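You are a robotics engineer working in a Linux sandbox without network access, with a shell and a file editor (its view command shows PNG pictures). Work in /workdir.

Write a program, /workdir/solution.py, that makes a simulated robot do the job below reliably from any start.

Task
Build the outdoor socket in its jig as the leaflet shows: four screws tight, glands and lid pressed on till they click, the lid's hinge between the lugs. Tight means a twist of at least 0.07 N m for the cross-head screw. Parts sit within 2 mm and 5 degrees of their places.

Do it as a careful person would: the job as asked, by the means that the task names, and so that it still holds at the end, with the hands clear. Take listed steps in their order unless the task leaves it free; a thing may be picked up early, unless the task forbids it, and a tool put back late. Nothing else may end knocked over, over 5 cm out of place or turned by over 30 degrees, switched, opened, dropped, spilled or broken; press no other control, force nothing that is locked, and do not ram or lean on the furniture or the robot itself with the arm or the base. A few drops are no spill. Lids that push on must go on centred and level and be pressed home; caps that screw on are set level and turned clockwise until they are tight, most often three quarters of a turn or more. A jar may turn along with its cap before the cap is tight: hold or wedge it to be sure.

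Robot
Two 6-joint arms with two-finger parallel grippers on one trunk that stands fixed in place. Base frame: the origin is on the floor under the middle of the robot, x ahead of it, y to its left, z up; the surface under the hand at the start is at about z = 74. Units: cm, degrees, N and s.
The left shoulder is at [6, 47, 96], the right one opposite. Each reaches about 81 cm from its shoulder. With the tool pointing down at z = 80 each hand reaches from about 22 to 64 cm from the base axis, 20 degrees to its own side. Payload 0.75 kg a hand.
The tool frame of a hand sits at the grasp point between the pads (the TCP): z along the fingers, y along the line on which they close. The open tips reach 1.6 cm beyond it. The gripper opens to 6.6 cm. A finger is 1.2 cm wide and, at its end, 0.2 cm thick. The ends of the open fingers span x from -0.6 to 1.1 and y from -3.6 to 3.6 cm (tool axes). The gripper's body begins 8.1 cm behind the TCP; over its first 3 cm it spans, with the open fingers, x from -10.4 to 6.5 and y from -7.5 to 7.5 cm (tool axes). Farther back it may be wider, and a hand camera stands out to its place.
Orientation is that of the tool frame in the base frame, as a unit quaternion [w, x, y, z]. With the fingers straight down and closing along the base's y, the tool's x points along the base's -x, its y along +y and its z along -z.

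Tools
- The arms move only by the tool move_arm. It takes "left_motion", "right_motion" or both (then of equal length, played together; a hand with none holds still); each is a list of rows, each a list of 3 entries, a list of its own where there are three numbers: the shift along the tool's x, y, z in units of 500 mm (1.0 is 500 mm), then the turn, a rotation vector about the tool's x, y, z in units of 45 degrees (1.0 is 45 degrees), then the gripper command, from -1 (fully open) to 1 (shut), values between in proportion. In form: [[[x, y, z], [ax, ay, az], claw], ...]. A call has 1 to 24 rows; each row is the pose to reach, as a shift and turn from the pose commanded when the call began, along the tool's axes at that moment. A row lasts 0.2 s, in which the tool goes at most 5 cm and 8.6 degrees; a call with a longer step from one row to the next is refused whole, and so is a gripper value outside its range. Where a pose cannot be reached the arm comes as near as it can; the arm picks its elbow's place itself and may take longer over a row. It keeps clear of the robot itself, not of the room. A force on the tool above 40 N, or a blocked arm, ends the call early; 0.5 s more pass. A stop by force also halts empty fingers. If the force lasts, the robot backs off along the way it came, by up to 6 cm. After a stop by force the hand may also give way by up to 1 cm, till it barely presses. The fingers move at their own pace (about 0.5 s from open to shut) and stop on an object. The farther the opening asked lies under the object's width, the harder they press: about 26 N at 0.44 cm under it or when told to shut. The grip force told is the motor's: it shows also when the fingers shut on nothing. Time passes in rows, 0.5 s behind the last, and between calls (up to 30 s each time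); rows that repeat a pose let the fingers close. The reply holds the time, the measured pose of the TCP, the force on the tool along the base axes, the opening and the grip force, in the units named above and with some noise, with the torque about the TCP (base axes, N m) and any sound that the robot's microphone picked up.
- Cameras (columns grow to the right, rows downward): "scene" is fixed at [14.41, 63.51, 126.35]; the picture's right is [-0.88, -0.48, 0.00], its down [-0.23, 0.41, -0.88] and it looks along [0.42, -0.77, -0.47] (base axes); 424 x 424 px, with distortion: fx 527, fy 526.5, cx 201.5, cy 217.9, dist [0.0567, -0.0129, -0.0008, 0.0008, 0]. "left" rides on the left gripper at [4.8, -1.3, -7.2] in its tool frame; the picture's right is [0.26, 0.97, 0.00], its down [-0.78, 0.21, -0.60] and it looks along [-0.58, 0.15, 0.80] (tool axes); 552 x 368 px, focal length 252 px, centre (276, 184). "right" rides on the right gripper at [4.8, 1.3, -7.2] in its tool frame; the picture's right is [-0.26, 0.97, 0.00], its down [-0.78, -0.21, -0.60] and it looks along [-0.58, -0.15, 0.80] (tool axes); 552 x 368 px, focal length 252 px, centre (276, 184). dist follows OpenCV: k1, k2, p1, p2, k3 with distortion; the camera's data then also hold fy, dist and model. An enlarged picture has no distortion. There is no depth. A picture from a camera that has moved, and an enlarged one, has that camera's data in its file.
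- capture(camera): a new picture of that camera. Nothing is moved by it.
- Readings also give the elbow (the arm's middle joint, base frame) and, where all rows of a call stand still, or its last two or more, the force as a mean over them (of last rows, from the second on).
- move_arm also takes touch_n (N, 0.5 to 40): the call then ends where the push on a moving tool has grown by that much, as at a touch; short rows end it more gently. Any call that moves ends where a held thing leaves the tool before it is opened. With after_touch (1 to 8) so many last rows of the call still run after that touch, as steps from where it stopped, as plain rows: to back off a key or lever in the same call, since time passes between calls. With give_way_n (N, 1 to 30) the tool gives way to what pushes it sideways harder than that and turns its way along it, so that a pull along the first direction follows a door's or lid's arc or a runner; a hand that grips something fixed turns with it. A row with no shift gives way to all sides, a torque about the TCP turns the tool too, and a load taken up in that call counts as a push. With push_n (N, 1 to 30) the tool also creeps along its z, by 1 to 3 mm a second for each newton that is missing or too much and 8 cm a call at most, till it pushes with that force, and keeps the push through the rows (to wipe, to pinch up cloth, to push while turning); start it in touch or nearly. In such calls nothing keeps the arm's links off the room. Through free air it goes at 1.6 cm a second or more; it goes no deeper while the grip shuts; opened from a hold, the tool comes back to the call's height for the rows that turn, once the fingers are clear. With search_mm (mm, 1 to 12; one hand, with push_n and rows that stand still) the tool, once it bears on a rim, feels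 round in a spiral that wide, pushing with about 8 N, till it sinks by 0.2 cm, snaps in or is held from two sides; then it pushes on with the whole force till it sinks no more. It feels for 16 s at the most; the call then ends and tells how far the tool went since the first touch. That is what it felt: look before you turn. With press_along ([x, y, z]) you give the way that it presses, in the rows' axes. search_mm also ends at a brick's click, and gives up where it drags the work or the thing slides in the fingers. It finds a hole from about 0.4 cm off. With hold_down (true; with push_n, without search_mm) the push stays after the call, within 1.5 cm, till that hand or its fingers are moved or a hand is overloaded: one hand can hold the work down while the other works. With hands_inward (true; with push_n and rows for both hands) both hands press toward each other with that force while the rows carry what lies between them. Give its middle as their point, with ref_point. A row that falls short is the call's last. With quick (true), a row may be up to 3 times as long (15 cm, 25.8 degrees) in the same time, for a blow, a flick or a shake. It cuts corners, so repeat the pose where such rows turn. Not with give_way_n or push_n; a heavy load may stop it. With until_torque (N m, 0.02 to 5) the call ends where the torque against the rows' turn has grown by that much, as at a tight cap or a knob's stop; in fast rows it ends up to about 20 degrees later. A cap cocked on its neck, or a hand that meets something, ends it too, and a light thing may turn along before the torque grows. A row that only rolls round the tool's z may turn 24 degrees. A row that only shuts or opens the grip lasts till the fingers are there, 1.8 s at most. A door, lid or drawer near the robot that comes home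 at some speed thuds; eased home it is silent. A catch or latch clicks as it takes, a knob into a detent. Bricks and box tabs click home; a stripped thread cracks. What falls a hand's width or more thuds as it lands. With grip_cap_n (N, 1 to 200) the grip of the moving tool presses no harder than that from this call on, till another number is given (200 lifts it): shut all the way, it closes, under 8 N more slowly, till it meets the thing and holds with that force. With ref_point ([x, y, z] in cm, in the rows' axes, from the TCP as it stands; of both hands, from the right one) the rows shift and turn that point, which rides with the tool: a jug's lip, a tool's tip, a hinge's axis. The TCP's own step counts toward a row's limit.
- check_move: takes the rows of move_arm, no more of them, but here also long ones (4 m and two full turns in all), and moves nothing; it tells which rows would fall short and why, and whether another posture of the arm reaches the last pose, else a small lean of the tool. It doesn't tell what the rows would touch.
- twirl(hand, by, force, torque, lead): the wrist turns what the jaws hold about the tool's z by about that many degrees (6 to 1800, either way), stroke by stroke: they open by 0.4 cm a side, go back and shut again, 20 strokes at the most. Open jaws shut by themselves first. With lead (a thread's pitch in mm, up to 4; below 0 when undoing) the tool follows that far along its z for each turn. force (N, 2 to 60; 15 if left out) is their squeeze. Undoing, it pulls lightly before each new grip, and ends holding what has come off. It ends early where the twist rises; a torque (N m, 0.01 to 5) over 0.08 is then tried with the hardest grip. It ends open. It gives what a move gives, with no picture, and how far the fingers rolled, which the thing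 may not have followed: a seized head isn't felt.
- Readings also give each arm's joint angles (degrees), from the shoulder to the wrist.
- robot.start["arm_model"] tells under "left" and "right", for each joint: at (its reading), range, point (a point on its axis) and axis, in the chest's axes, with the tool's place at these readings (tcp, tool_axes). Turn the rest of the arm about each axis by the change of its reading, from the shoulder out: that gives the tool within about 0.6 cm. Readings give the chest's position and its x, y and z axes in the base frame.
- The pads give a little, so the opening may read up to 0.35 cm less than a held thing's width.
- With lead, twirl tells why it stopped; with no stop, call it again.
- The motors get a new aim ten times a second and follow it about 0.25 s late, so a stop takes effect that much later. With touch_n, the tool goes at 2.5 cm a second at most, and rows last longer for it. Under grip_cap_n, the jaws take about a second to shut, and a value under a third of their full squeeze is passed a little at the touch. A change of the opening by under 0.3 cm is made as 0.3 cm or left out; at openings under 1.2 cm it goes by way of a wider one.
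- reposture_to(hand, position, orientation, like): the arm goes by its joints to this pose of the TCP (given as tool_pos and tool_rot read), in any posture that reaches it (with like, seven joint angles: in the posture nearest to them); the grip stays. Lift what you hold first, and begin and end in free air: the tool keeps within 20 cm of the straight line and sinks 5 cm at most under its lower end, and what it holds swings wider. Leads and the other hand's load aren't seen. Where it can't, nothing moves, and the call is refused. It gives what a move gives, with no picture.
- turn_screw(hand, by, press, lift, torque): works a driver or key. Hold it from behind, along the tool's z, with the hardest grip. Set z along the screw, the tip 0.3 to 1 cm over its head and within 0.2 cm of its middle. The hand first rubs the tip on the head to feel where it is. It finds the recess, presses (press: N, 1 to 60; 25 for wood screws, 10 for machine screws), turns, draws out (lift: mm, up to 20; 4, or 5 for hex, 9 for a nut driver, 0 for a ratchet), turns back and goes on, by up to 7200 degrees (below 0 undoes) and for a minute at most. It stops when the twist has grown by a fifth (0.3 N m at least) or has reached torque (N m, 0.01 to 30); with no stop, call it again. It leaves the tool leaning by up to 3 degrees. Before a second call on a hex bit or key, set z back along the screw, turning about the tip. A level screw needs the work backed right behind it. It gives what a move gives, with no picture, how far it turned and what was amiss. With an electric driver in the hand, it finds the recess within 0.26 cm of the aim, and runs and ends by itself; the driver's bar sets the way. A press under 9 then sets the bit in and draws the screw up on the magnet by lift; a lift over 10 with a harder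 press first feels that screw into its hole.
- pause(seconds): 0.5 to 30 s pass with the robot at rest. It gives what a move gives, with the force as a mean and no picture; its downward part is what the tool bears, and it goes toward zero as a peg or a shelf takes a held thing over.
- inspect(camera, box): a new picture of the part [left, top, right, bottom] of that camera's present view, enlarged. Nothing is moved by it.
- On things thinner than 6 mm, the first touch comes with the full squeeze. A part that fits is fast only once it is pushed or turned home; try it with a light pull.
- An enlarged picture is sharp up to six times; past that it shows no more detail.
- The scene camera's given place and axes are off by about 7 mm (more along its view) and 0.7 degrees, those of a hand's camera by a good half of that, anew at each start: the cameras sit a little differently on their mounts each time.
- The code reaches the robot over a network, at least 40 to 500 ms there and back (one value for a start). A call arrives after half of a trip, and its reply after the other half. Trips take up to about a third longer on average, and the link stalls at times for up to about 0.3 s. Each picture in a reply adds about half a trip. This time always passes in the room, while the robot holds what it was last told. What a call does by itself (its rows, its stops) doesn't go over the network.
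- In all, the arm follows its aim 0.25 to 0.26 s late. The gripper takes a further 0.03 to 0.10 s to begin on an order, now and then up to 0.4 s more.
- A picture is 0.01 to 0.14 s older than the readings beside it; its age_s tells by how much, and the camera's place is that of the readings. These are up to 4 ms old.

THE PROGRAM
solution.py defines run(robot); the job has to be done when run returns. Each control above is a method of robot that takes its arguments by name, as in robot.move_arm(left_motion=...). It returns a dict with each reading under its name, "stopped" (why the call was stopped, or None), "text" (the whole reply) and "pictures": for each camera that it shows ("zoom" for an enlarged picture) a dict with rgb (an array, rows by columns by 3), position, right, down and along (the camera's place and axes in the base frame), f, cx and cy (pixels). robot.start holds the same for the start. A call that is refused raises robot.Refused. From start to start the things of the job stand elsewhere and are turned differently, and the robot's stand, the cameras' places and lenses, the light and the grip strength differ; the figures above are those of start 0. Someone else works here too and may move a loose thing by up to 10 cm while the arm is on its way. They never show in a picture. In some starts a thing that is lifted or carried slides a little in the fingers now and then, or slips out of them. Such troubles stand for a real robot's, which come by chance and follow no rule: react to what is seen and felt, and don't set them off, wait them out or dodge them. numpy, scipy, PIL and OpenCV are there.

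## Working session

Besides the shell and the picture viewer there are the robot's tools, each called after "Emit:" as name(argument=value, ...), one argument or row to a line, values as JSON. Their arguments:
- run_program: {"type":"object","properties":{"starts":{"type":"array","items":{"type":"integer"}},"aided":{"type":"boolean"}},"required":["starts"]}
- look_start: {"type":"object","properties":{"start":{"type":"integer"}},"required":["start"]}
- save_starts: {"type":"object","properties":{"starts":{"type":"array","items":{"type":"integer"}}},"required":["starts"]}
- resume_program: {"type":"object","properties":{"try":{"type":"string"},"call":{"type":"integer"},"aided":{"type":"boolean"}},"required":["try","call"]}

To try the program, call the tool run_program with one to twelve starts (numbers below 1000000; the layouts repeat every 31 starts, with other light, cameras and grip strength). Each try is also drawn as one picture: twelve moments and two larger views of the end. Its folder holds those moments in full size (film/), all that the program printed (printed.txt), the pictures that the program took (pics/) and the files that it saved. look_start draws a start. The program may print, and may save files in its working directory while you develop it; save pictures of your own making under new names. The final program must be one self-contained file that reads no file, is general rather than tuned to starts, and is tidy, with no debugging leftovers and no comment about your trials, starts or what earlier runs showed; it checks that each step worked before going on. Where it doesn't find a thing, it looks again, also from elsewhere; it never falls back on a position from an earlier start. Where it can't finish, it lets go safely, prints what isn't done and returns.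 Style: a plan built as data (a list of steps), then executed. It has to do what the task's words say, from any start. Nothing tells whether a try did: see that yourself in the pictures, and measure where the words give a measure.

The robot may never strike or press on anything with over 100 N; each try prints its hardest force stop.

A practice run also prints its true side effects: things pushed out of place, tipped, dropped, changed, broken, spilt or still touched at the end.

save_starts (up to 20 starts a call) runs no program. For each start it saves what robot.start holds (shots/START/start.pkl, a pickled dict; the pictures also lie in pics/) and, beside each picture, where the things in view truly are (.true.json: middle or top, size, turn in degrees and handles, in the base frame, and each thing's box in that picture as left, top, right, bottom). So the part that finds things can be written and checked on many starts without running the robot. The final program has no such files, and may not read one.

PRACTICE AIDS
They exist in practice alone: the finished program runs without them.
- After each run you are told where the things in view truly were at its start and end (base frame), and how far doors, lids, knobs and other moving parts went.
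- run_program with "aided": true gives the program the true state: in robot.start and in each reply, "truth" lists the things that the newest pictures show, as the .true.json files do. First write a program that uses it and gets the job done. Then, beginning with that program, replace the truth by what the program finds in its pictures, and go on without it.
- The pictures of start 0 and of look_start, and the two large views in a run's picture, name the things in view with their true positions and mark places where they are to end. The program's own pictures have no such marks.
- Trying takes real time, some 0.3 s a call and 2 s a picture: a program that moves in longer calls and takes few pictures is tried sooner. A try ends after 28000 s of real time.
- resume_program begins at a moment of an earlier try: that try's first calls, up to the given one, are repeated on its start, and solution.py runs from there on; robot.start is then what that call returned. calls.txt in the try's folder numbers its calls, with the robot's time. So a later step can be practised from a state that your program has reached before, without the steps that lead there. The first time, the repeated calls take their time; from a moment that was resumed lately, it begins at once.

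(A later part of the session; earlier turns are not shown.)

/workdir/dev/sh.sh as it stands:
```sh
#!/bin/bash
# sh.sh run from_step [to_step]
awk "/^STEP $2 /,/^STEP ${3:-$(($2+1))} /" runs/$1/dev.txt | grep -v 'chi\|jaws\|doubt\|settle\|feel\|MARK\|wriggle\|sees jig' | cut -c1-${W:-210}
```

```bash
cd /workdir; cat src/50_arm.py; cat dev/vv.py dev/t_rests.py
```

```text
# ---------------------------------------------------------------- the arms

class Trouble(Exception):
    """A step did not go as it should."""


class Slipped(Trouble):
    """What the hand held has left it."""


OPEN = 6.6
TIP = np.array([0.375, 0, 1.6])          # between the fingers' ends, in the tool's frame
TOOL_AXES = np.array([[0.0, 0, 1], [0, 1, 0], [-1, 0, 0]])
# Joints: heading, upper arm's pitch, elbow's bend, forearm's roll, wrist's pitch, wrist's roll.
JOINT_LOW = np.array([-170, -175, 5, -175, -100, -175.0])
JOINT_HIGH = np.array([170, -9.2, 140, 175, 121, 175.0])
MARGINS = np.array([1, 1, 3, 2, 1, 2])                       # how much room to its limits each needs
EASY = np.array([0, -60, 60, 0, 60, 0.0])
FRICTION = np.array([0.35, 0.72, 0.5, 0.15, 0.2, 0.25])      # half of each joint's dead band
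SAG = np.array([0, 0.65, -0.25, 0, 0.35, 0])                 # where each rests, from its aim
STIFFNESS = np.array([125.0, 440, 390, 100, 200, 60])        # N cm per degree
# How far the readings may be off: for each joint, for the shoulder's place, and for what is left over at the tool.
ERRORS = np.array([0.7, 0.6, 0.6, 2.0, 1.6, 2.5, 0.6, 0.6, 0.2, 0.06, 0.06, 0.06, 0.25, 0.25, 0.25])


def about(axis, angle):
    c, s = math.cos(math.radians(angle)), math.sin(math.radians(angle))
    return np.array([[[1, 0, 0], [0, c, -s], [0, s, c]], [[c, 0, s], [0, 1, 0], [-s, 0, c]],
                     [[c, -s, 0], [s, c, 0], [0, 0, 1]]][axis])


class Arm:
    """One arm, steered by its joints so that their friction and softness can be made up for.

    The hand truly lies a little off the pose that the motors read.  A Kalman filter learns the
    `errors` behind that from what its camera sees.
    """

    def __init__(self, robot, side):
        self.robot, self.side = robot, side
        self.sign = 1 if side == 'right' else -1
        model = robot.start['arm_model'][side]
        points = np.array(model['point'])
        self.shoulder = points[1] + robot.start['chest position']
        self.upper, self.fore = norm(points[3] - points[1]), norm(points[5] - points[3])
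        self.hand = norm(model['tcp'] - points[5])
        self.errors, self.covariance = np.zeros(len(ERRORS)), np.diag(ERRORS ** 2)
        self.held = self.grip = self.grasped = self.lifted = None
        self.heard = ''
        self.read(robot.start)
        self.lens = Picture(robot.start['pictures'][side])
        self.camera = inv(self.reading) @ self.lens.T
        self.aim, self.sighted, self.claw = self.q.copy(), self.q, -1.0
        self.sag, self.way = SAG.copy(), np.zeros(6)

    # ---- kinematics

    def read(self, reply):
        w, x, y, z = reply[self.side + '_tool_rot']
        self.reading = pose(reply[self.side + '_tool_pos'], Rotation.from_quat([x, y, z, w]).as_matrix())
        wrist = np.array(reply[self.side + '_joint angles'][4:]) * (self.sign, 1, self.sign)
        self.q = min(self.postures(self.reading), key=lambda q: np.abs(wrap(q[3:] - wrist)).sum())
        self.width = reply[self.side + '_grip_width']
        self.force = np.array(reply.get(self.side + '_mean force', reply[self.side + '_wrist_force']))

    @property
    def T(self):
        return self.tool(self.q)

    def links(self, q):
        """The tool's pose as it would be read, and a point on each joint's axis with the axis."""
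        base = about(2, q[0])
        elbow = self.shoulder + base @ about(1, q[1])[:, 0] * self.upper
        fore = base @ about(1, q[1] + q[2])
        wrist = elbow + fore[:, 0] * self.fore
        rolled = fore @ about(0, q[3])
        hand = rolled @ about(1, q[4]) @ about(0, q[5])
        points = np.array([self.shoulder, self.shoulder, elbow, wrist, wrist, wrist])
        axes = np.array([Z, base[:, 1], base[:, 1], fore[:, 0], rolled[:, 1], hand[:, 0]])
        return pose(wrist + hand[:, 0] * self.hand, hand @ TOOL_AXES), points, axes

    def true_links(self, q):
        T, points, axes = self.links(q + self.errors[:6])
        return pose(self.errors[6:9]) @ T @ twist(self.errors[9:]), points + self.errors[6:9], axes

    def tool(self, q):
        return self.true_links(q)[0]

    def postures(self, reading):
        """The two sets of joint angles that give a reading, whether the joints allow them or not."""
        x, y, z = reading[:3, 3] - reading[:3, 2] * self.hand - self.shoulder
        c = (x * x + y * y + z * z - self.upper ** 2 - self.fore ** 2) / (2 * self.upper * self.fore)
        bend = math.acos(min(max(c, -1), 1))
        pitch = -math.atan2(z, math.hypot(x, y)) - math.atan2(
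            self.fore * math.sin(bend), self.upper + self.fore * math.cos(bend))
        arm = [math.degrees(a) for a in (math.atan2(y, x), pitch, bend)]
        W = (about(2, arm[0]) @ about(1, arm[1] + arm[2])).T @ reading[:3, :3] @ TOOL_AXES.T
        a, b, c = np.degrees([math.atan2(W[1, 0], -W[2, 0]), math.acos(min(max(W[0, 0], -1), 1)),
                              math.atan2(W[0, 1], W[0, 2])])
        return np.array([arm + [a, b, c], arm + [wrap(a + 180), -b, wrap(c + 180)]])

    def true_postures(self, T):
        return self.postures(pose(-self.errors[6:9]) @ T @ twist(-self.errors[9:])) - self.errors[:6]

    def solve(self, T, near=EASY, spare=0.0):
        """Joint angles for a tool pose, the wrist as near to `near` as may be; None if there are none."""
        both = self.true_postures(T)
        return min(both[self.leeway(both) > spare], key=lambda q: np.abs(q - near)[3:] @ (1, 1, 0.3), default=None)

    def nearest(self, T, q):
        """Joint angles near q for a tool pose; the hand leans a little about its fingers' ends if it must.  None if that fails."""
        def miss(p):
            return untwist(inv(T @ pose(TIP)) @ self.tool(p) @ pose(TIP)) * (1, 1, 1, 0.03, 0.03, 0.03)

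        found = self.solve(T, q)
        if found is None or np.abs(found - q).max() > 40:
            low, high = JOINT_LOW + 0.2 * MARGINS, JOINT_HIGH - 0.2 * MARGINS
            found = least_squares(lambda p: np.r_[miss(p), 0.002 * (p - q)], np.clip(q, low + 0.01, high - 0.01), bounds=(low, high)).x
        return found if norm(miss(found)) < 0.3 else None

    def through(self, poses, spare=0.0):
        """Joint angles for tool poses that lie near each other, all with the wrist bent the same way; None if there are none."""
        def strain(way):
            return np.abs(way[0] - EASY)[3:] @ (1, 1, 0.3) + 100 * max(3 - self.leeway(way).min(), 0)

        ways = np.stack([self.true_postures(T) for T in poses], 1)
        good = (self.leeway(ways).min(1) > spare) & (np.abs(ways - ways[:, :1]).max((1, 2)) < 45)
        return min(ways[good], key=strain, default=None)

    @staticmethod
    def leeway(q):
        return (np.minimum(q - JOINT_LOW, JOINT_HIGH - q) / MARGINS).min(-1)

    def line(self, T, step=1.0, q=None):
        """Joint angles along the straight way to a pose."""
        path = [self.q if q is None else q]
        start = self.tool(path[0])
        d = untwist(inv(start) @ T)
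        count = int(np.ceil(max(norm(d[:3]) / step, norm(d[3:]) / (3 * step), 1e-3)))
        for k in range(1, count + 1):
            path.append(self.nearest(start @ twist(d * k / count), path[-1]))
            if path[-1] is None or np.abs(path[-1] - path[-2]).max() > 40:
                raise Trouble('the %s arm cannot go straight to where it should' % self.side)
        return path[1:]

    def give(self, q, force, point):
        """How far the joints yield to a force that the tool exerts at a point of its frame."""
        T, points, axes = self.links(q)
        return np.sum(axes * np.cross(apply(T, point) - points, force), 1) / STIFFNESS

    @staticmethod
    def apart(a, b):
        return np.abs(a - b) @ (1, 1, 0.6, 0.3, 0.3, 0.2)

    def off(self, T, point=TIP):
        """From where a point of the tool would be at pose T to where it is."""
        return apply(self.T, point) - apply(T, point)

    # ---- errors of the readings

    def slopes(self, frame, q):
        """How each error shifts and turns a frame that rides with the tool, in that frame's own axes."""
        T, points, axes = self.true_links(q)
        turns = np.vstack([axes, np.zeros((6, 3)), T[:3, :3].T])
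        shifts = np.radians(np.cross(turns, frame[:3, 3] - np.vstack([points, np.tile(T[:3, 3], (9, 1))])))
        shifts[6:12] = np.vstack([np.eye(3), T[:3, :3].T])
        return np.hstack([shifts @ frame[:3, :3], turns @ frame[:3, :3]]).T

    def doubt(self, frame, q=None):
        """Covariance of the pose in which the hand will find a frame of the room."""
        H = self.slopes(frame, self.q if q is None else q)
        return H @ self.covariance @ H.T

    def age(self):
        """What is left over at the tool holds only near the posture in which it was seen."""
        kept = np.r_[np.full(9, 0.99995), np.full(6, 0.85 * math.exp(-self.apart(self.q, self.sighted) / 40))]
        self.covariance = self.covariance * np.outer(kept, kept) + np.diag((1 - kept ** 2) * ERRORS ** 2)
        self.errors, self.sighted = self.errors * kept, self.q

    def forget(self):
        self.covariance = self.covariance + np.diag(0.05 * ERRORS ** 2)

    def correct(self, seen, noise, known, loose, limit=60):
        """Learns from a thing that is `seen` in the tool's frame and `known` in the room, each with its covariance.

        Gives the thing's likeliest pose; None if the two differ by more than `limit` times their variance.
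        """
        before, P = self.errors, self.covariance
        for _ in range(3):
            H = self.slopes(self.T @ seen, self.q)
            miss = untwist(inv(self.T @ seen) @ known) + H @ (self.errors - before)
            weight = inv(H @ P @ H.T + noise + loose)
            self.errors = before + P @ H.T @ weight @ miss
        print('    chi %.1f' % (miss @ weight @ miss), miss.round(2), np.sqrt(np.diag(noise)).round(2), self.errors[:9].round(1))  # DEV
        if miss @ weight @ miss > limit:
            self.errors = before
            return None
        self.covariance = P - P @ H.T @ weight @ H @ P
        return known @ twist(-loose @ weight @ miss)

    # ---- moves

    def rows(self, aims):
        start = inv(self.links(self.aim)[0])
        steps = [untwist(start @ self.links(q)[0]) for q in aims]
        for last, d in zip(steps, steps[1:]):
            d[3:] = min(d[3:], d[3:] - 360 * unit(d[3:]), key=lambda turn: norm(turn - last[3:]))
        return {self.side + '_motion': [[(d[:3] / 50).tolist(), (d[3:] / 45).tolist(), float(self.claw)]
                                        for d in steps]}

    def allowed(self, path):
        """Whether the robot lets the arm along a path, which it is told most closely where the wrist is nearly straight."""
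        length = np.cumsum([1 + 40 / (abs(q[4]) + 4) for q in path])
        marks = np.unique(np.searchsorted(length, np.linspace(0, length[-1], 25)[1:]))
        return 'short' not in self.robot.check_move(**self.rows([path[k] for k in marks]))['text']

    def send(self, aims, rest=1, **options):
        """Has the motors run through these joint angles.  Tells why they stopped early, if so."""
        path = [self.aim]
        for q in aims:
            for pieces in itertools.count(1):
                piece = [path[-1] + (q - path[-1]) * k / pieces for k in range(pieces + 1)]
                tools = [self.links(p)[0] for p in piece]
                steps = np.array([untwist(inv(a) @ b) for a, b in zip(tools, tools[1:])])
                if norm(steps[:, :3], axis=1).max() < 4.5 and norm(steps[:, 3:], axis=1).max() < 8:
                    break
            path += piece[1:]
        path = path[1:] + path[-1:] * rest
        for part in np.array_split(path, (len(path) + 23) // 24):
            reply = self.robot.move_arm(**self.rows(part), **options)
            self.read(reply)
            self.aim = part[-1].copy()
            self.heard += reply['text']
            if reply['stopped']:
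                self.aim = self.q.copy()
            if self.held and self.width < max(self.grasped - 0.6, self.grasped / 2):
                lost, self.held = self.held, None
                lost.T = self.T @ self.grip
                lost.lose(fallen=True)
                raise Slipped('the %s slipped out of the fingers' % lost.name)
            if reply['stopped']:
                return reply['stopped']
            if 'out of reach' in reply['text']:
                self.reset()
                raise Trouble('the %s arm fell short of a pose' % self.side)
        return None

    def reset(self):
        """Makes the pose that is commanded the one that is read."""
        x, y, z, w = Rotation.from_matrix(self.reading[:3, :3]).as_quat()
        self.aim = self.q.copy()
        with contextlib.suppress(self.robot.Refused):
            self.read(self.robot.reposture_to(hand=self.side, position=self.reading[:3, 3].tolist(),
                                              orientation=[w, x, y, z]))

    def follow(self, path, learn=0.6, rest=1, **options):
        """Runs the joints along a path, each aimed ahead by its friction and its sag."""
        start, last, aims = self.q, self.q, []
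        way = np.where(np.abs(path[-1] - start) > 0.05, np.sign(path[-1] - start), 0)
        for k, q in enumerate(path):
            moving = np.abs(q - last) > 0.25
            way = np.where(moving, np.sign(q - last), way)
            last = np.where(moving, q, last)
            aims += [p + way * FRICTION - self.sag for p in ([start, q] if k == 0 else [q])]
        stopped = self.send(aims, rest, **options)
        if not stopped:
            moved = np.abs(np.array(path) - start).max(0) > 0.3
            self.sag += learn * np.clip(self.q - path[-1], -1.5, 1.5) * moved
        self.way = way
        return stopped

    def go(self, T, step=1.0, **options):
        return self.follow(self.line(T, step), **options)

    def settle(self, T, way=-Z, point=TIP, within=0.08, depth=0.2, tries=6):
        """Comes to rest at T with every joint last turned as it will turn when going on along `way`.

        Tells whether a point of the tool got to `within` of its place across that way, and to `depth` along it.
        """
        q = self.line(T)[-1]
        back = self.line(pose(-way * 0.7) @ T, q=q)[-1] - q
        back = np.where(back < 0, -1, 1) * np.maximum(np.abs(back), 0.4)
        for attempt in range(tries):
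            lead = self.line(self.tool(q + back))
            stopped = self.follow(lead + [q + back * k for k in (1, 0.65, 0.35, 0.15, 0)], learn=max(0.8 / (1 + attempt / 2), 0.3), rest=2)
            if stopped:
                raise Trouble('the %s arm was stopped: %s' % (self.side, stopped))
            if self.near(T, way, point, within, depth):
                return True
        return False

    def near(self, T, way, point, within, depth):
        off = self.off(T, point)
        return norm(np.cross(off, way)) < within and abs(off @ way) < depth

    def feel(self, T, way, beyond, point=TIP, force=3.0, step=0.2):
        """Goes on along `way` to T and `beyond`, in steps, till it meets that force.  Gives how far short of T it is."""
        short, free = -self.off(T, point) @ way, self.force
        for left in np.arange(short - step, -beyond - step, -step):
            q = self.line(pose(-way * left) @ T)[-1]
            self.way = np.where(np.abs(q - self.q) > 0.5, np.sign(q - self.q), self.way)
            stopped = self.send([q + self.way * FRICTION - self.sag], rest=2)
            short = -self.off(T, point) @ way
            print('   feel left %.2f short %.2f' % (left, short), self.off(T, point).round(2), (self.force - free).round(1))  # DEV
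            if stopped or (free - self.force) @ way > force or short - left > 0.6 + force / 12:
                break
        return short

    def wriggle(self, T, way, point, strokes, depth, tries=1):
        """Bears on toward T, beyond what the tool touches, to one side after another.  Tells whether it got to `depth` of T.

        With several `tries` for a stroke, each is aimed farther by what friction has held the tool back.
        """
        lag = np.zeros(3)
        for stroke in strokes:
            for _ in range(tries):
                aim = pose(stroke + lag) @ T
                if self.solve(aim) is not None:
                    self.go(aim, learn=0, rest=2)
                off = self.off(T, point)
                print('   wriggle', np.round(stroke, 2), lag.round(2), off.round(2), self.force.round(1))  # DEV
                if -off @ way < depth:
                    return True
                miss = np.cross(way, np.cross(stroke - off, way))
                if tries > 1 and norm(miss) > 0.08:
                    lag = np.clip(lag + np.clip(miss, -0.25, 0.25), -0.8, 0.8)
                else:
                    break
            lag = lag / 2
        return False

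    def push(self, forces, point=TIP, T=None, rest=3):
        """Exerts these forces in turn at a point of the tool, which stays at T or where it is."""
        q = self.q if T is None else self.line(T)[-1]
        loads = [self.give(q, force, point) for force in forces]
        return self.send([q - self.sag + d + np.clip(2 * d, -0.7 * FRICTION, 0.7 * FRICTION) for d in loads], rest)

    def jaws(self, opening, squeeze=200):
        """Sets the opening; 0 shuts the fingers with at most that force."""
        self.claw = float(np.clip(1 - 2 * opening / OPEN, -1, 1))
        for _ in range(4):
            before = self.width
            self.send([self.aim], rest=4, grip_cap_n=squeeze)
            if abs(self.width - opening) < 0.15 or abs(self.width - before) < 0.05:
                break
# usage: vv.py ncol scale RUN:p[r] ...
import sys; sys.path.insert(0,'/workdir/dev')
from lib import *
ims=[]; k=float(sys.argv[2])
for a in sys.argv[3:]:
    run,q=a.split(':'); run=run.replace('_','_start') if 'start' not in run else run
    L=log(run); p=int(q.rstrip('r')); pic=zoom(run,p); im=pic.rgb.copy()
    if not q.endswith('r') and p in L:
        o=ob(run,p); O=Outline(pic,look_of(L[p]),o[1],o[2],4.0)
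        if len(O.P):
            u,n,off,w=O.search(pic,o[1],3); g=(w*np.exp(-.5*(off/1.2)**2)).max(1)
            for c,v,sg in zip(u,g,O.signed):
                x,y=np.round(c).astype(int); im[max(y,0):y+2,max(x,0):x+2]=((0,255,0) if sg else (0,255,255)) if v>.3 else ((255,0,0) if sg else (255,0,255))
    if k!=1: im=cv2.resize(im,None,fx=k,fy=k,interpolation=cv2.INTER_AREA if k<1 else cv2.INTER_CUBIC)
    cv2.putText(im,a,(2,12),0,.45,(255,255,0),1); ims.append(im)
save('/tmp/a.png',mont(ims,int(sys.argv[1])))
import sys; sys.path.insert(0,'/workdir/dev')
from lib import *
for d in sorted(glob.glob('/workdir/runs/%s_*'%sys.argv[1])):
    LL=pickle.load(open(d+'/log.pkl','rb')); last={}; print(d[-8:])
    for e in LL:
        for t in e['truth'] or []:
            if not any(w in t['name'] for w in ('gland','strip','insert','socket box','socket lid','cross-head','large gasket')) or 'peg' in t['name']: continue
            tilt=t.get('tilt') or 0
            if tilt<8: continue
            if t['name'].split()[-1] not in e['name'] and not('screw' in t['name'] and 'screw' in e['name']): continue
            if e['reach']<1.25: continue
            key=(t['name'],round(t['centre'][0]),round(t['centre'][1]),round(tilt/4))
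            if key not in last and not (abs(t['centre'][2]-77.3)<.15 and abs(tilt-90)<3):
                last[key]=1; print('   p%d'%e['p'],t['name'][-12:],t['centre'],tilt)
```

```bash
cd /workdir; export OMP_NUM_THREADS=1 OPENBLAS_NUM_THREADS=1; cp -r src /tmp/src_ctx16a; python3 dev/vv.py 3 1 063_144:32r 063_144:33r 063_140:35r 063_140:36r 063_140:38r 063_141:60r
```

```text
(no output)
```

View /tmp/a.png

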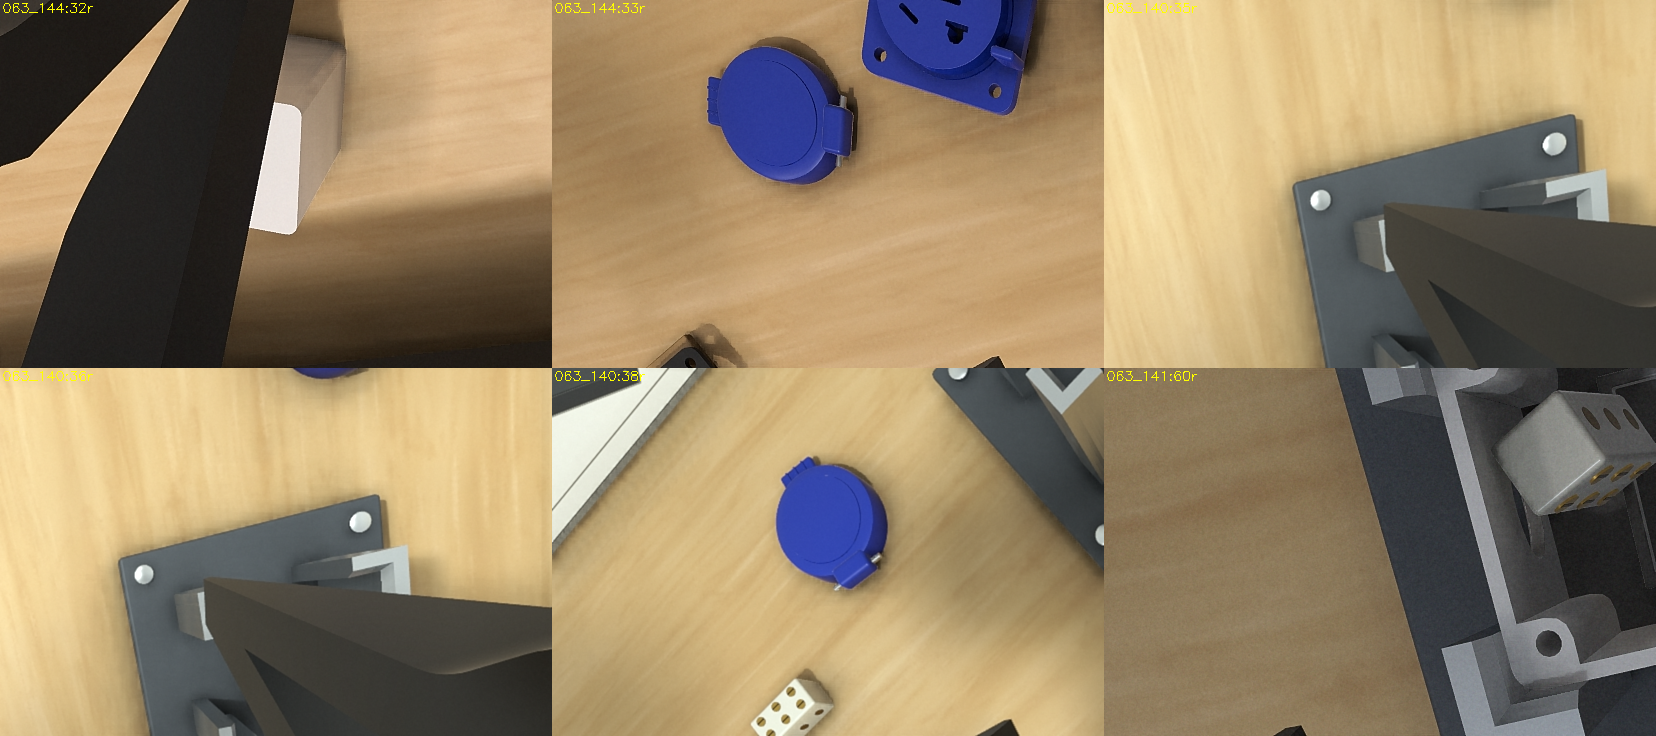

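```bash
cd /workdir; W=170 dev/sh.sh 063_start144 3 | grep -v "chi \|feel\|settle" | awk '{k=$1 $2; if ($4=="sees" && k==last) {c++; if (c>3) next} else c=0; last=k; print}' | head -120
```

```text
STEP 3 set the box into the jig
[43] plan ('box', (False,), 'left', 0, array([0. , 0. , 3.9]), 'F', array([29.,  9.]), -75, array([-0.,  0., -1.]), False)
  [47 p20] l sees box 0.93 n950 reach 1.5 d [0.04 0.36 0.08] [-0.9  0.3  0.5]
  [49 p21] l sees box 0.88 n1074 reach 0.6 d [ 0.   -0.    0.03] [-0.1  0.  -0.1]
  [54 p22] l sees box 0.84 n1119 reach 0.3 d [-0.01  0.01 -0.02] [0.  0.1 0.4]
[54] pick (True, 5.92, array([-0.08, -0.  ,  0.05,  0.07,  0.06,  0.35]))
  [57 p23] l sees box 0.82 n1119 reach 0.2 d [ 0.  0. -0.] [ 0. -0.  0.]
  [68 p24] l sees box 0.93 n933 reach 1.5 d [-0.01 -0.06  0.01] [-0.5 -0.  -0. ]
[68] plan ('box', (False,), 'right', 22, array([-0.8,  0. ,  3.9]), 'F', array([50.64, -4.93]), -180, array([ 0.37,  0.  , -0.93]), True)
  [74 p25] r sees box 0.94 n808 reach 1.6 d [-0.06 -0.02 -0.  ] [ 0.4 -0.3 -0.4]
  [76 p26] r sees box 0.82 n969 reach 0.7 d [-0.03  0.01  0.  ] [0.1 0.  0. ]
  [78 p27] r sees box 0.82 n975 reach 0.7 d [ 0.01 -0.   -0.03] [ 0.  -0.1  0. ]
  [80 p28] r sees box 0.84 n968 reach 0.7 d [0.02 0.01 0.01] [-0.1 -0.   0. ]
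  [91 p29] r sees box 0.27 n1049 reach 0.3 d [0.27 0.18 0.11] [ 2.5 -3.6 -0.8]
  [91 p29] r sees box 0.77 n1011 reach 0.8 d [-0.23  0.92 -0.01] [-0.   0.  -0.6]
[91] pick (True, 5.92, array([-0.94,  0.01,  0.04,  0.07, -0.03, -0.8 ]))
DROP box [42.02  3.59 86.49]
  [95]  heard: thud
trouble in 3 set the box into the jig : dropped box
  [102 p32] r sees box 0.35 n281 reach 2.4 d [2.91 0.57 0.06] [6.1 0.2 3.6]
  [102 p32] r sees box 0.70 n146 reach 2.4 d [2.86 0.43 4.24] [29.3 86.3 -1.9]
  [102 p32] r sees box 0.60 n173 reach 2.4 d [ 2.74  0.17 -0.74] [ 4.7  1.7 -2.5]
  [102 p32] r sees box 0.56 n139 reach 2.4 d [ 2.73  0.57 -0.19] [-1.4 -1.7  0.7]
  [103 p33] r sees box 0.03 n396 reach 2.4 d [ 2.83 -0.01 -2.37] [-1.5 -0.3 -2.7]
  [103 p33] r sees box 0.07 n251 reach 2.4 d [ 2.83 -0.8  -2.19] [ 1.9 -0.6  4.6]
  [103 p33] r sees box 0.06 n214 reach 2.4 d [ 1.96  1.1  -2.5 ] [-0.1  0.1  1.8]
  [103 p33] r sees box 0.15 n266 reach 2.4 d [ 1.9  -1.88 -2.5 ] [1.4 0.  3.6]
  [109 p36] r sees box 0.13 n478 reach 2.4 d [-0.16  2.12 -2.  ] [ 3.4 -0.   9.5]
  [109 p36] r sees box 0.18 n282 reach 2.4 d [ 0.47  2.58 -3.33] [ 0.2 -0.1  0.2]
  [109 p36] r sees box 0.18 n241 reach 2.4 d [ 1.54  3.13 -4.41] [-0.5 -0.1  5.2]
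  [109 p36] r sees box 0.18 n280 reach 2.4 d [ 1.36  3.2  -3.73] [-2.1  1.  -2.7]
  [110 p37] r sees box 0.08 n422 reach 2.4 d [-0.35  3.    0.55] [ 0.9 -1.7 -1.4]
  [110 p37] r sees box 0.11 n323 reach 2.4 d [-2.41  1.07  2.89] [0.3 0.3 3.3]
  [110 p37] r sees box 0.12 n233 reach 2.4 d [-2.55  1.37  2.99] [ 0.5 -0.1 -1.5]
  [110 p37] r sees box 0.19 n332 reach 2.4 d [-2.48 -0.03 -1.87] [-0.6  0.5 -4.7]
  [111 p38] r sees box 0.09 n350 reach 2.4 d [-1.03  2.08 -3.02] [ 0.7  0.4 -3.2]
  [111 p38] r sees box 0.26 n361 reach 2.4 d [-2.63  1.54  4.61] [ 8.9 -0.5 -1.1]
  [111 p38] r sees box 0.25 n244 reach 2.4 d [-2.3   1.86 -2.32] [ 0.3 -0.2 -5.4]
  [111 p38] r sees box 0.16 n390 reach 2.4 d [1.7  2.46 1.14] [ 7.8 -1.3  0.4]
  [112 p39] r sees box 0.42 n371 reach 2.4 d [ 1.69 -1.28  1.47] [ 6.4  0.2 -4. ]
  [112 p39] r sees box 0.64 n245 reach 2.4 d [ 0.96 -1.88  1.69] [-1.4  2.8 -2.8]
  [112 p39] r sees box 0.64 n251 reach 2.4 d [ 1.45 -1.85  1.54] [23.8 88.6  4. ]
  [112 p39] r sees box 0.50 n212 reach 2.4 d [ 3.06 -1.75  0.34] [  0.5   1.  -11.8]
[112] plan None
[112] plan None
[112] plan None
[112] plan None
[112] plan None
  [117 p40] r sees electric driver 0.93 n291 reach 2.1 d [ 0.28  0.12 -0.14] [-0.4 -1.2  1.6]
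  [119 p41] r sees electric driver 0.96 n275 reach 0.8 d [ 0.11 -0.12  0.01] [-0.2 -0.6 -0.6]
  [121 p42] r sees electric driver 0.98 n283 reach 0.7 d [ 0.1  -0.05 -0.01] [-0.1 -0.2 -0.3]
  [126 p43] r sees electric driver 0.90 n421 reach 0.6 d [ 0.11  0.06 -0.  ] [ 0.  -0.4  0.6]
[126] clearing (array([65.67, -6.23, 78.54]), array([ 59.85, -10.15,  78.52]))
  [130 p44] r sees electric driver 0.86 n430 reach 0.2 d [-0.19 -0.02 -0.01] [-0.1  0.6  0.1]
  [131 p45] r sees box 0.11 n297 reach 1.6 d [ 2.82 -0.12  0.29] [-1.3  0.9  8.1]
TROUBLE in 3 set the box into the jig : the box does not show
  [135 p46] r sees hole in the tool block 0.94 n75 reach 1.8 d [ 0.27 -0.17 -0.01] [-0.   0.1  0. ]
  [136 p47] r sees electric driver 0.90 n420 reach 0.2 d [-0.03 -0.01 -0.  ] [-0.   0.1  0. ]
  [137 p48] r sees hole in the tool block 0.96 n69 reach 0.6 d [ 0.03  0.04 -0.01] [-0. -0.  0.]
  line up [-0.29  0.07  1.94] [-0.2 -0.   0.4]
  [139 p49] r sees electric driver 0.86 n428 reach 0.2 d [-0.02  0.    0.  ] [-0.   0.1  0. ]
  [140 p50] r sees hole in the tool block 0.98 n64 reach 0.6 d [-0.01 -0.   -0.02] [-0.2  0.1 -0.1]
  line up [-0.04 -0.06  0.16] [ 0.  -0.1  0.2]
[163] plan None
[163] plan None
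[163] plan None
[163] plan None
[163] plan None
  [167 p51] r sees electric driver 0.96 n294 reach 1.6 d [-0.12  0.18 -0.03] [0.8 0.5 0.4]
  [169 p52] r sees electric driver 0.96 n274 reach 0.8 d [-0.02 -0.1   0.02] [-0.2 -0.  -0.6]
  [171 p53] r sees electric driver 0.97 n284 reach 0.8 d [ 0.   -0.04 -0.02] [-0.1  0.1 -0.2]
  [176 p54] r sees electric driver 0.90 n421 reach 0.6 d [0.08 0.04 0.03] [ 0.4 -0.2  0.2]
[176] clearing (array([65.67, -6.23, 78.54]), array([ 59.85, -10.15,  78.52]))
  [180 p55] r sees electric driver 0.84 n427 reach 0.2 d [-0.05 -0.    0.  ] [ 0.   0.1 -0. ]
  [181 p56] r sees box 0.16 n261 reach 1.6 d [ 3.34 -0.9   0.52] [-1.7  0.2 26.9]
TROUBLE in 3 set the box into the jig : the box does not show
  [185 p57] r sees hole in the tool block 0.96 n73 reach 1.8 d [ 0.08 -0.12 -0.03] [-0.   0.1  0. ]
  [186 p58] r sees electric driver 0.90 n422 reach 0.2 d [-0.04 -0.02 -0.01] [-0.1  0.1 -0. ]
  [187 p59] r sees hole in the tool block 0.95 n73 reach 0.6 d [0.02 0.02 0.01] [-0.1  0.1  0. ]
  line up [-0.25  0.14  1.93] [ 0.2 -0.2  0.4]
  [191 p60] r sees electric driver 0.87 n428 reach 0.2 d [-0.01 -0.    0.  ] [-0.  0.  0.]
  [192 p61] r sees hole in the tool block 0.99 n63 reach 0.6 d [-0.03  0.03 -0.03] [-0. -0.  0.]
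  line up [ 0.04 -0.11 -0.  ] [-0.1 -0.1  0.1]
[214] plan None
[214] plan None
[214] plan None
[214] plan None
[214] plan None
  [218 p62] r sees electric driver 0.94 n295 reach 1.6 d [-0.    0.02 -0.03] [-0.6 -0.5 -1.2]
  [220 p63] r sees electric driver 0.96 n275 reach 0.8 d [-0.14 -0.08  0.03] [-0.2  0.7  0.6]
  [222 p64] r sees electric driver 0.96 n281 reach 0.8 d [0.02 0.02 0.  ] [0.  0.1 0.3]
  [229 p65] r sees electric driver 0.91 n420 reach 0.6 d [ 0.11 -0.02  0.02] [-0.3 -0.3  0.7]
[229] clearing (array([65.67, -6.23, 78.54]), array([ 59.85, -10.15,  78.52]))
  [233 p66] r sees electric driver 0.83 n411 reach 0.2 d [-0.01  0.   -0.01] [ 0.   0.  -0.1]
  [234 p67] r sees box 0.10 n290 reach 1.6 d [ 1.22 -0.81  0.49] [ 1.5 -2.8  2.5]
TROUBLE in 3 set the box into the jig : the box does not show
  [238 p68] r sees hole in the tool block 0.89 n75 reach 1.8 d [ 0.1  -0.1  -0.02] [-0.   0.1  0. ]
  [239 p69] r sees electric driver 0.89 n424 reach 0.2 d [-0.07  0.02 -0.19] [ 0.1  0.2 -0.2]
  [240 p70] r sees hole in the tool block 0.96 n66 reach 0.6 d [0.03 0.03 0.01] [-0.1  0.1  0. ]
  line up [-0.33  0.07  1.72] [-0.  -0.2  0.5]
  [247 p71] r sees electric driver 0.86 n421 reach 0.2 d [-0.12  0.02 -0.34] [ 0.1  0.4 -0.2]
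  [248 p72] r sees hole in the tool block 0.96 n62 reach 0.6 d [-0.04  0.02 -0.01] [-0.1  0.1 -0.1]
  line up [-0.02  0.09 -0.3 ] [-0.1  0.2 -0.1]
  [251 p73] r sees electric driver 0.87 n418 reach 0.2 d [-0.01 -0.   -0.01] [-0.   0.1  0. ]
  [252 p74] r sees hole in the tool block 0.98 n63 reach 0.6 d [ 0.03 -0.    0.  ] [-0.1  0.1 -0.1]
  line up [-0.01  0.01  0.11] [-0.2 -0.1  0.1]
[275] plan None
[275] plan None
[275] plan None
[275] plan None
[275] plan None
  [279 p75] r sees electric driver 0.91 n295 reach 1.6 d [ 0.05 -0.01  0.02] [-0.7 -0.7 -1.6]
  [281 p76] r sees electric driver 0.95 n276 reach 0.8 d [-0.22 -0.05 -0.  ] [-0.2  1.   1. ]
  [283 p77] r sees electric driver 0.96 n282 reach 0.8 d [0.04 0.   0.  ] [-0.1  0.1  0.5]
  [288 p78] r sees electric driver 0.90 n425 reach 0.6 d [0.01 0.04 0.02] [0.2 0.1 1. ]
[288] clearing (array([65.67, -6.23, 78.54]), array([ 59.85, -10.15,  78.52]))
  [292 p79] r sees electric driver 0.83 n414 reach 0.2 d [-0.    0.02 -0.02] [ 0.1  0.  -0.1]
  [293 p80] r sees box 0.13 n260 reach 1.6 d [ 1.22 -1.2   0.37] [-0.4 -0.3  4.1]
TROUBLE in 3 set the box into the jig : the box does not show
  [297 p81] r sees hole in the tool block 0.94 n75 reach 1.8 d [ 0.09 -0.18 -0.02] [-0.   0.1 -0. ]
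```

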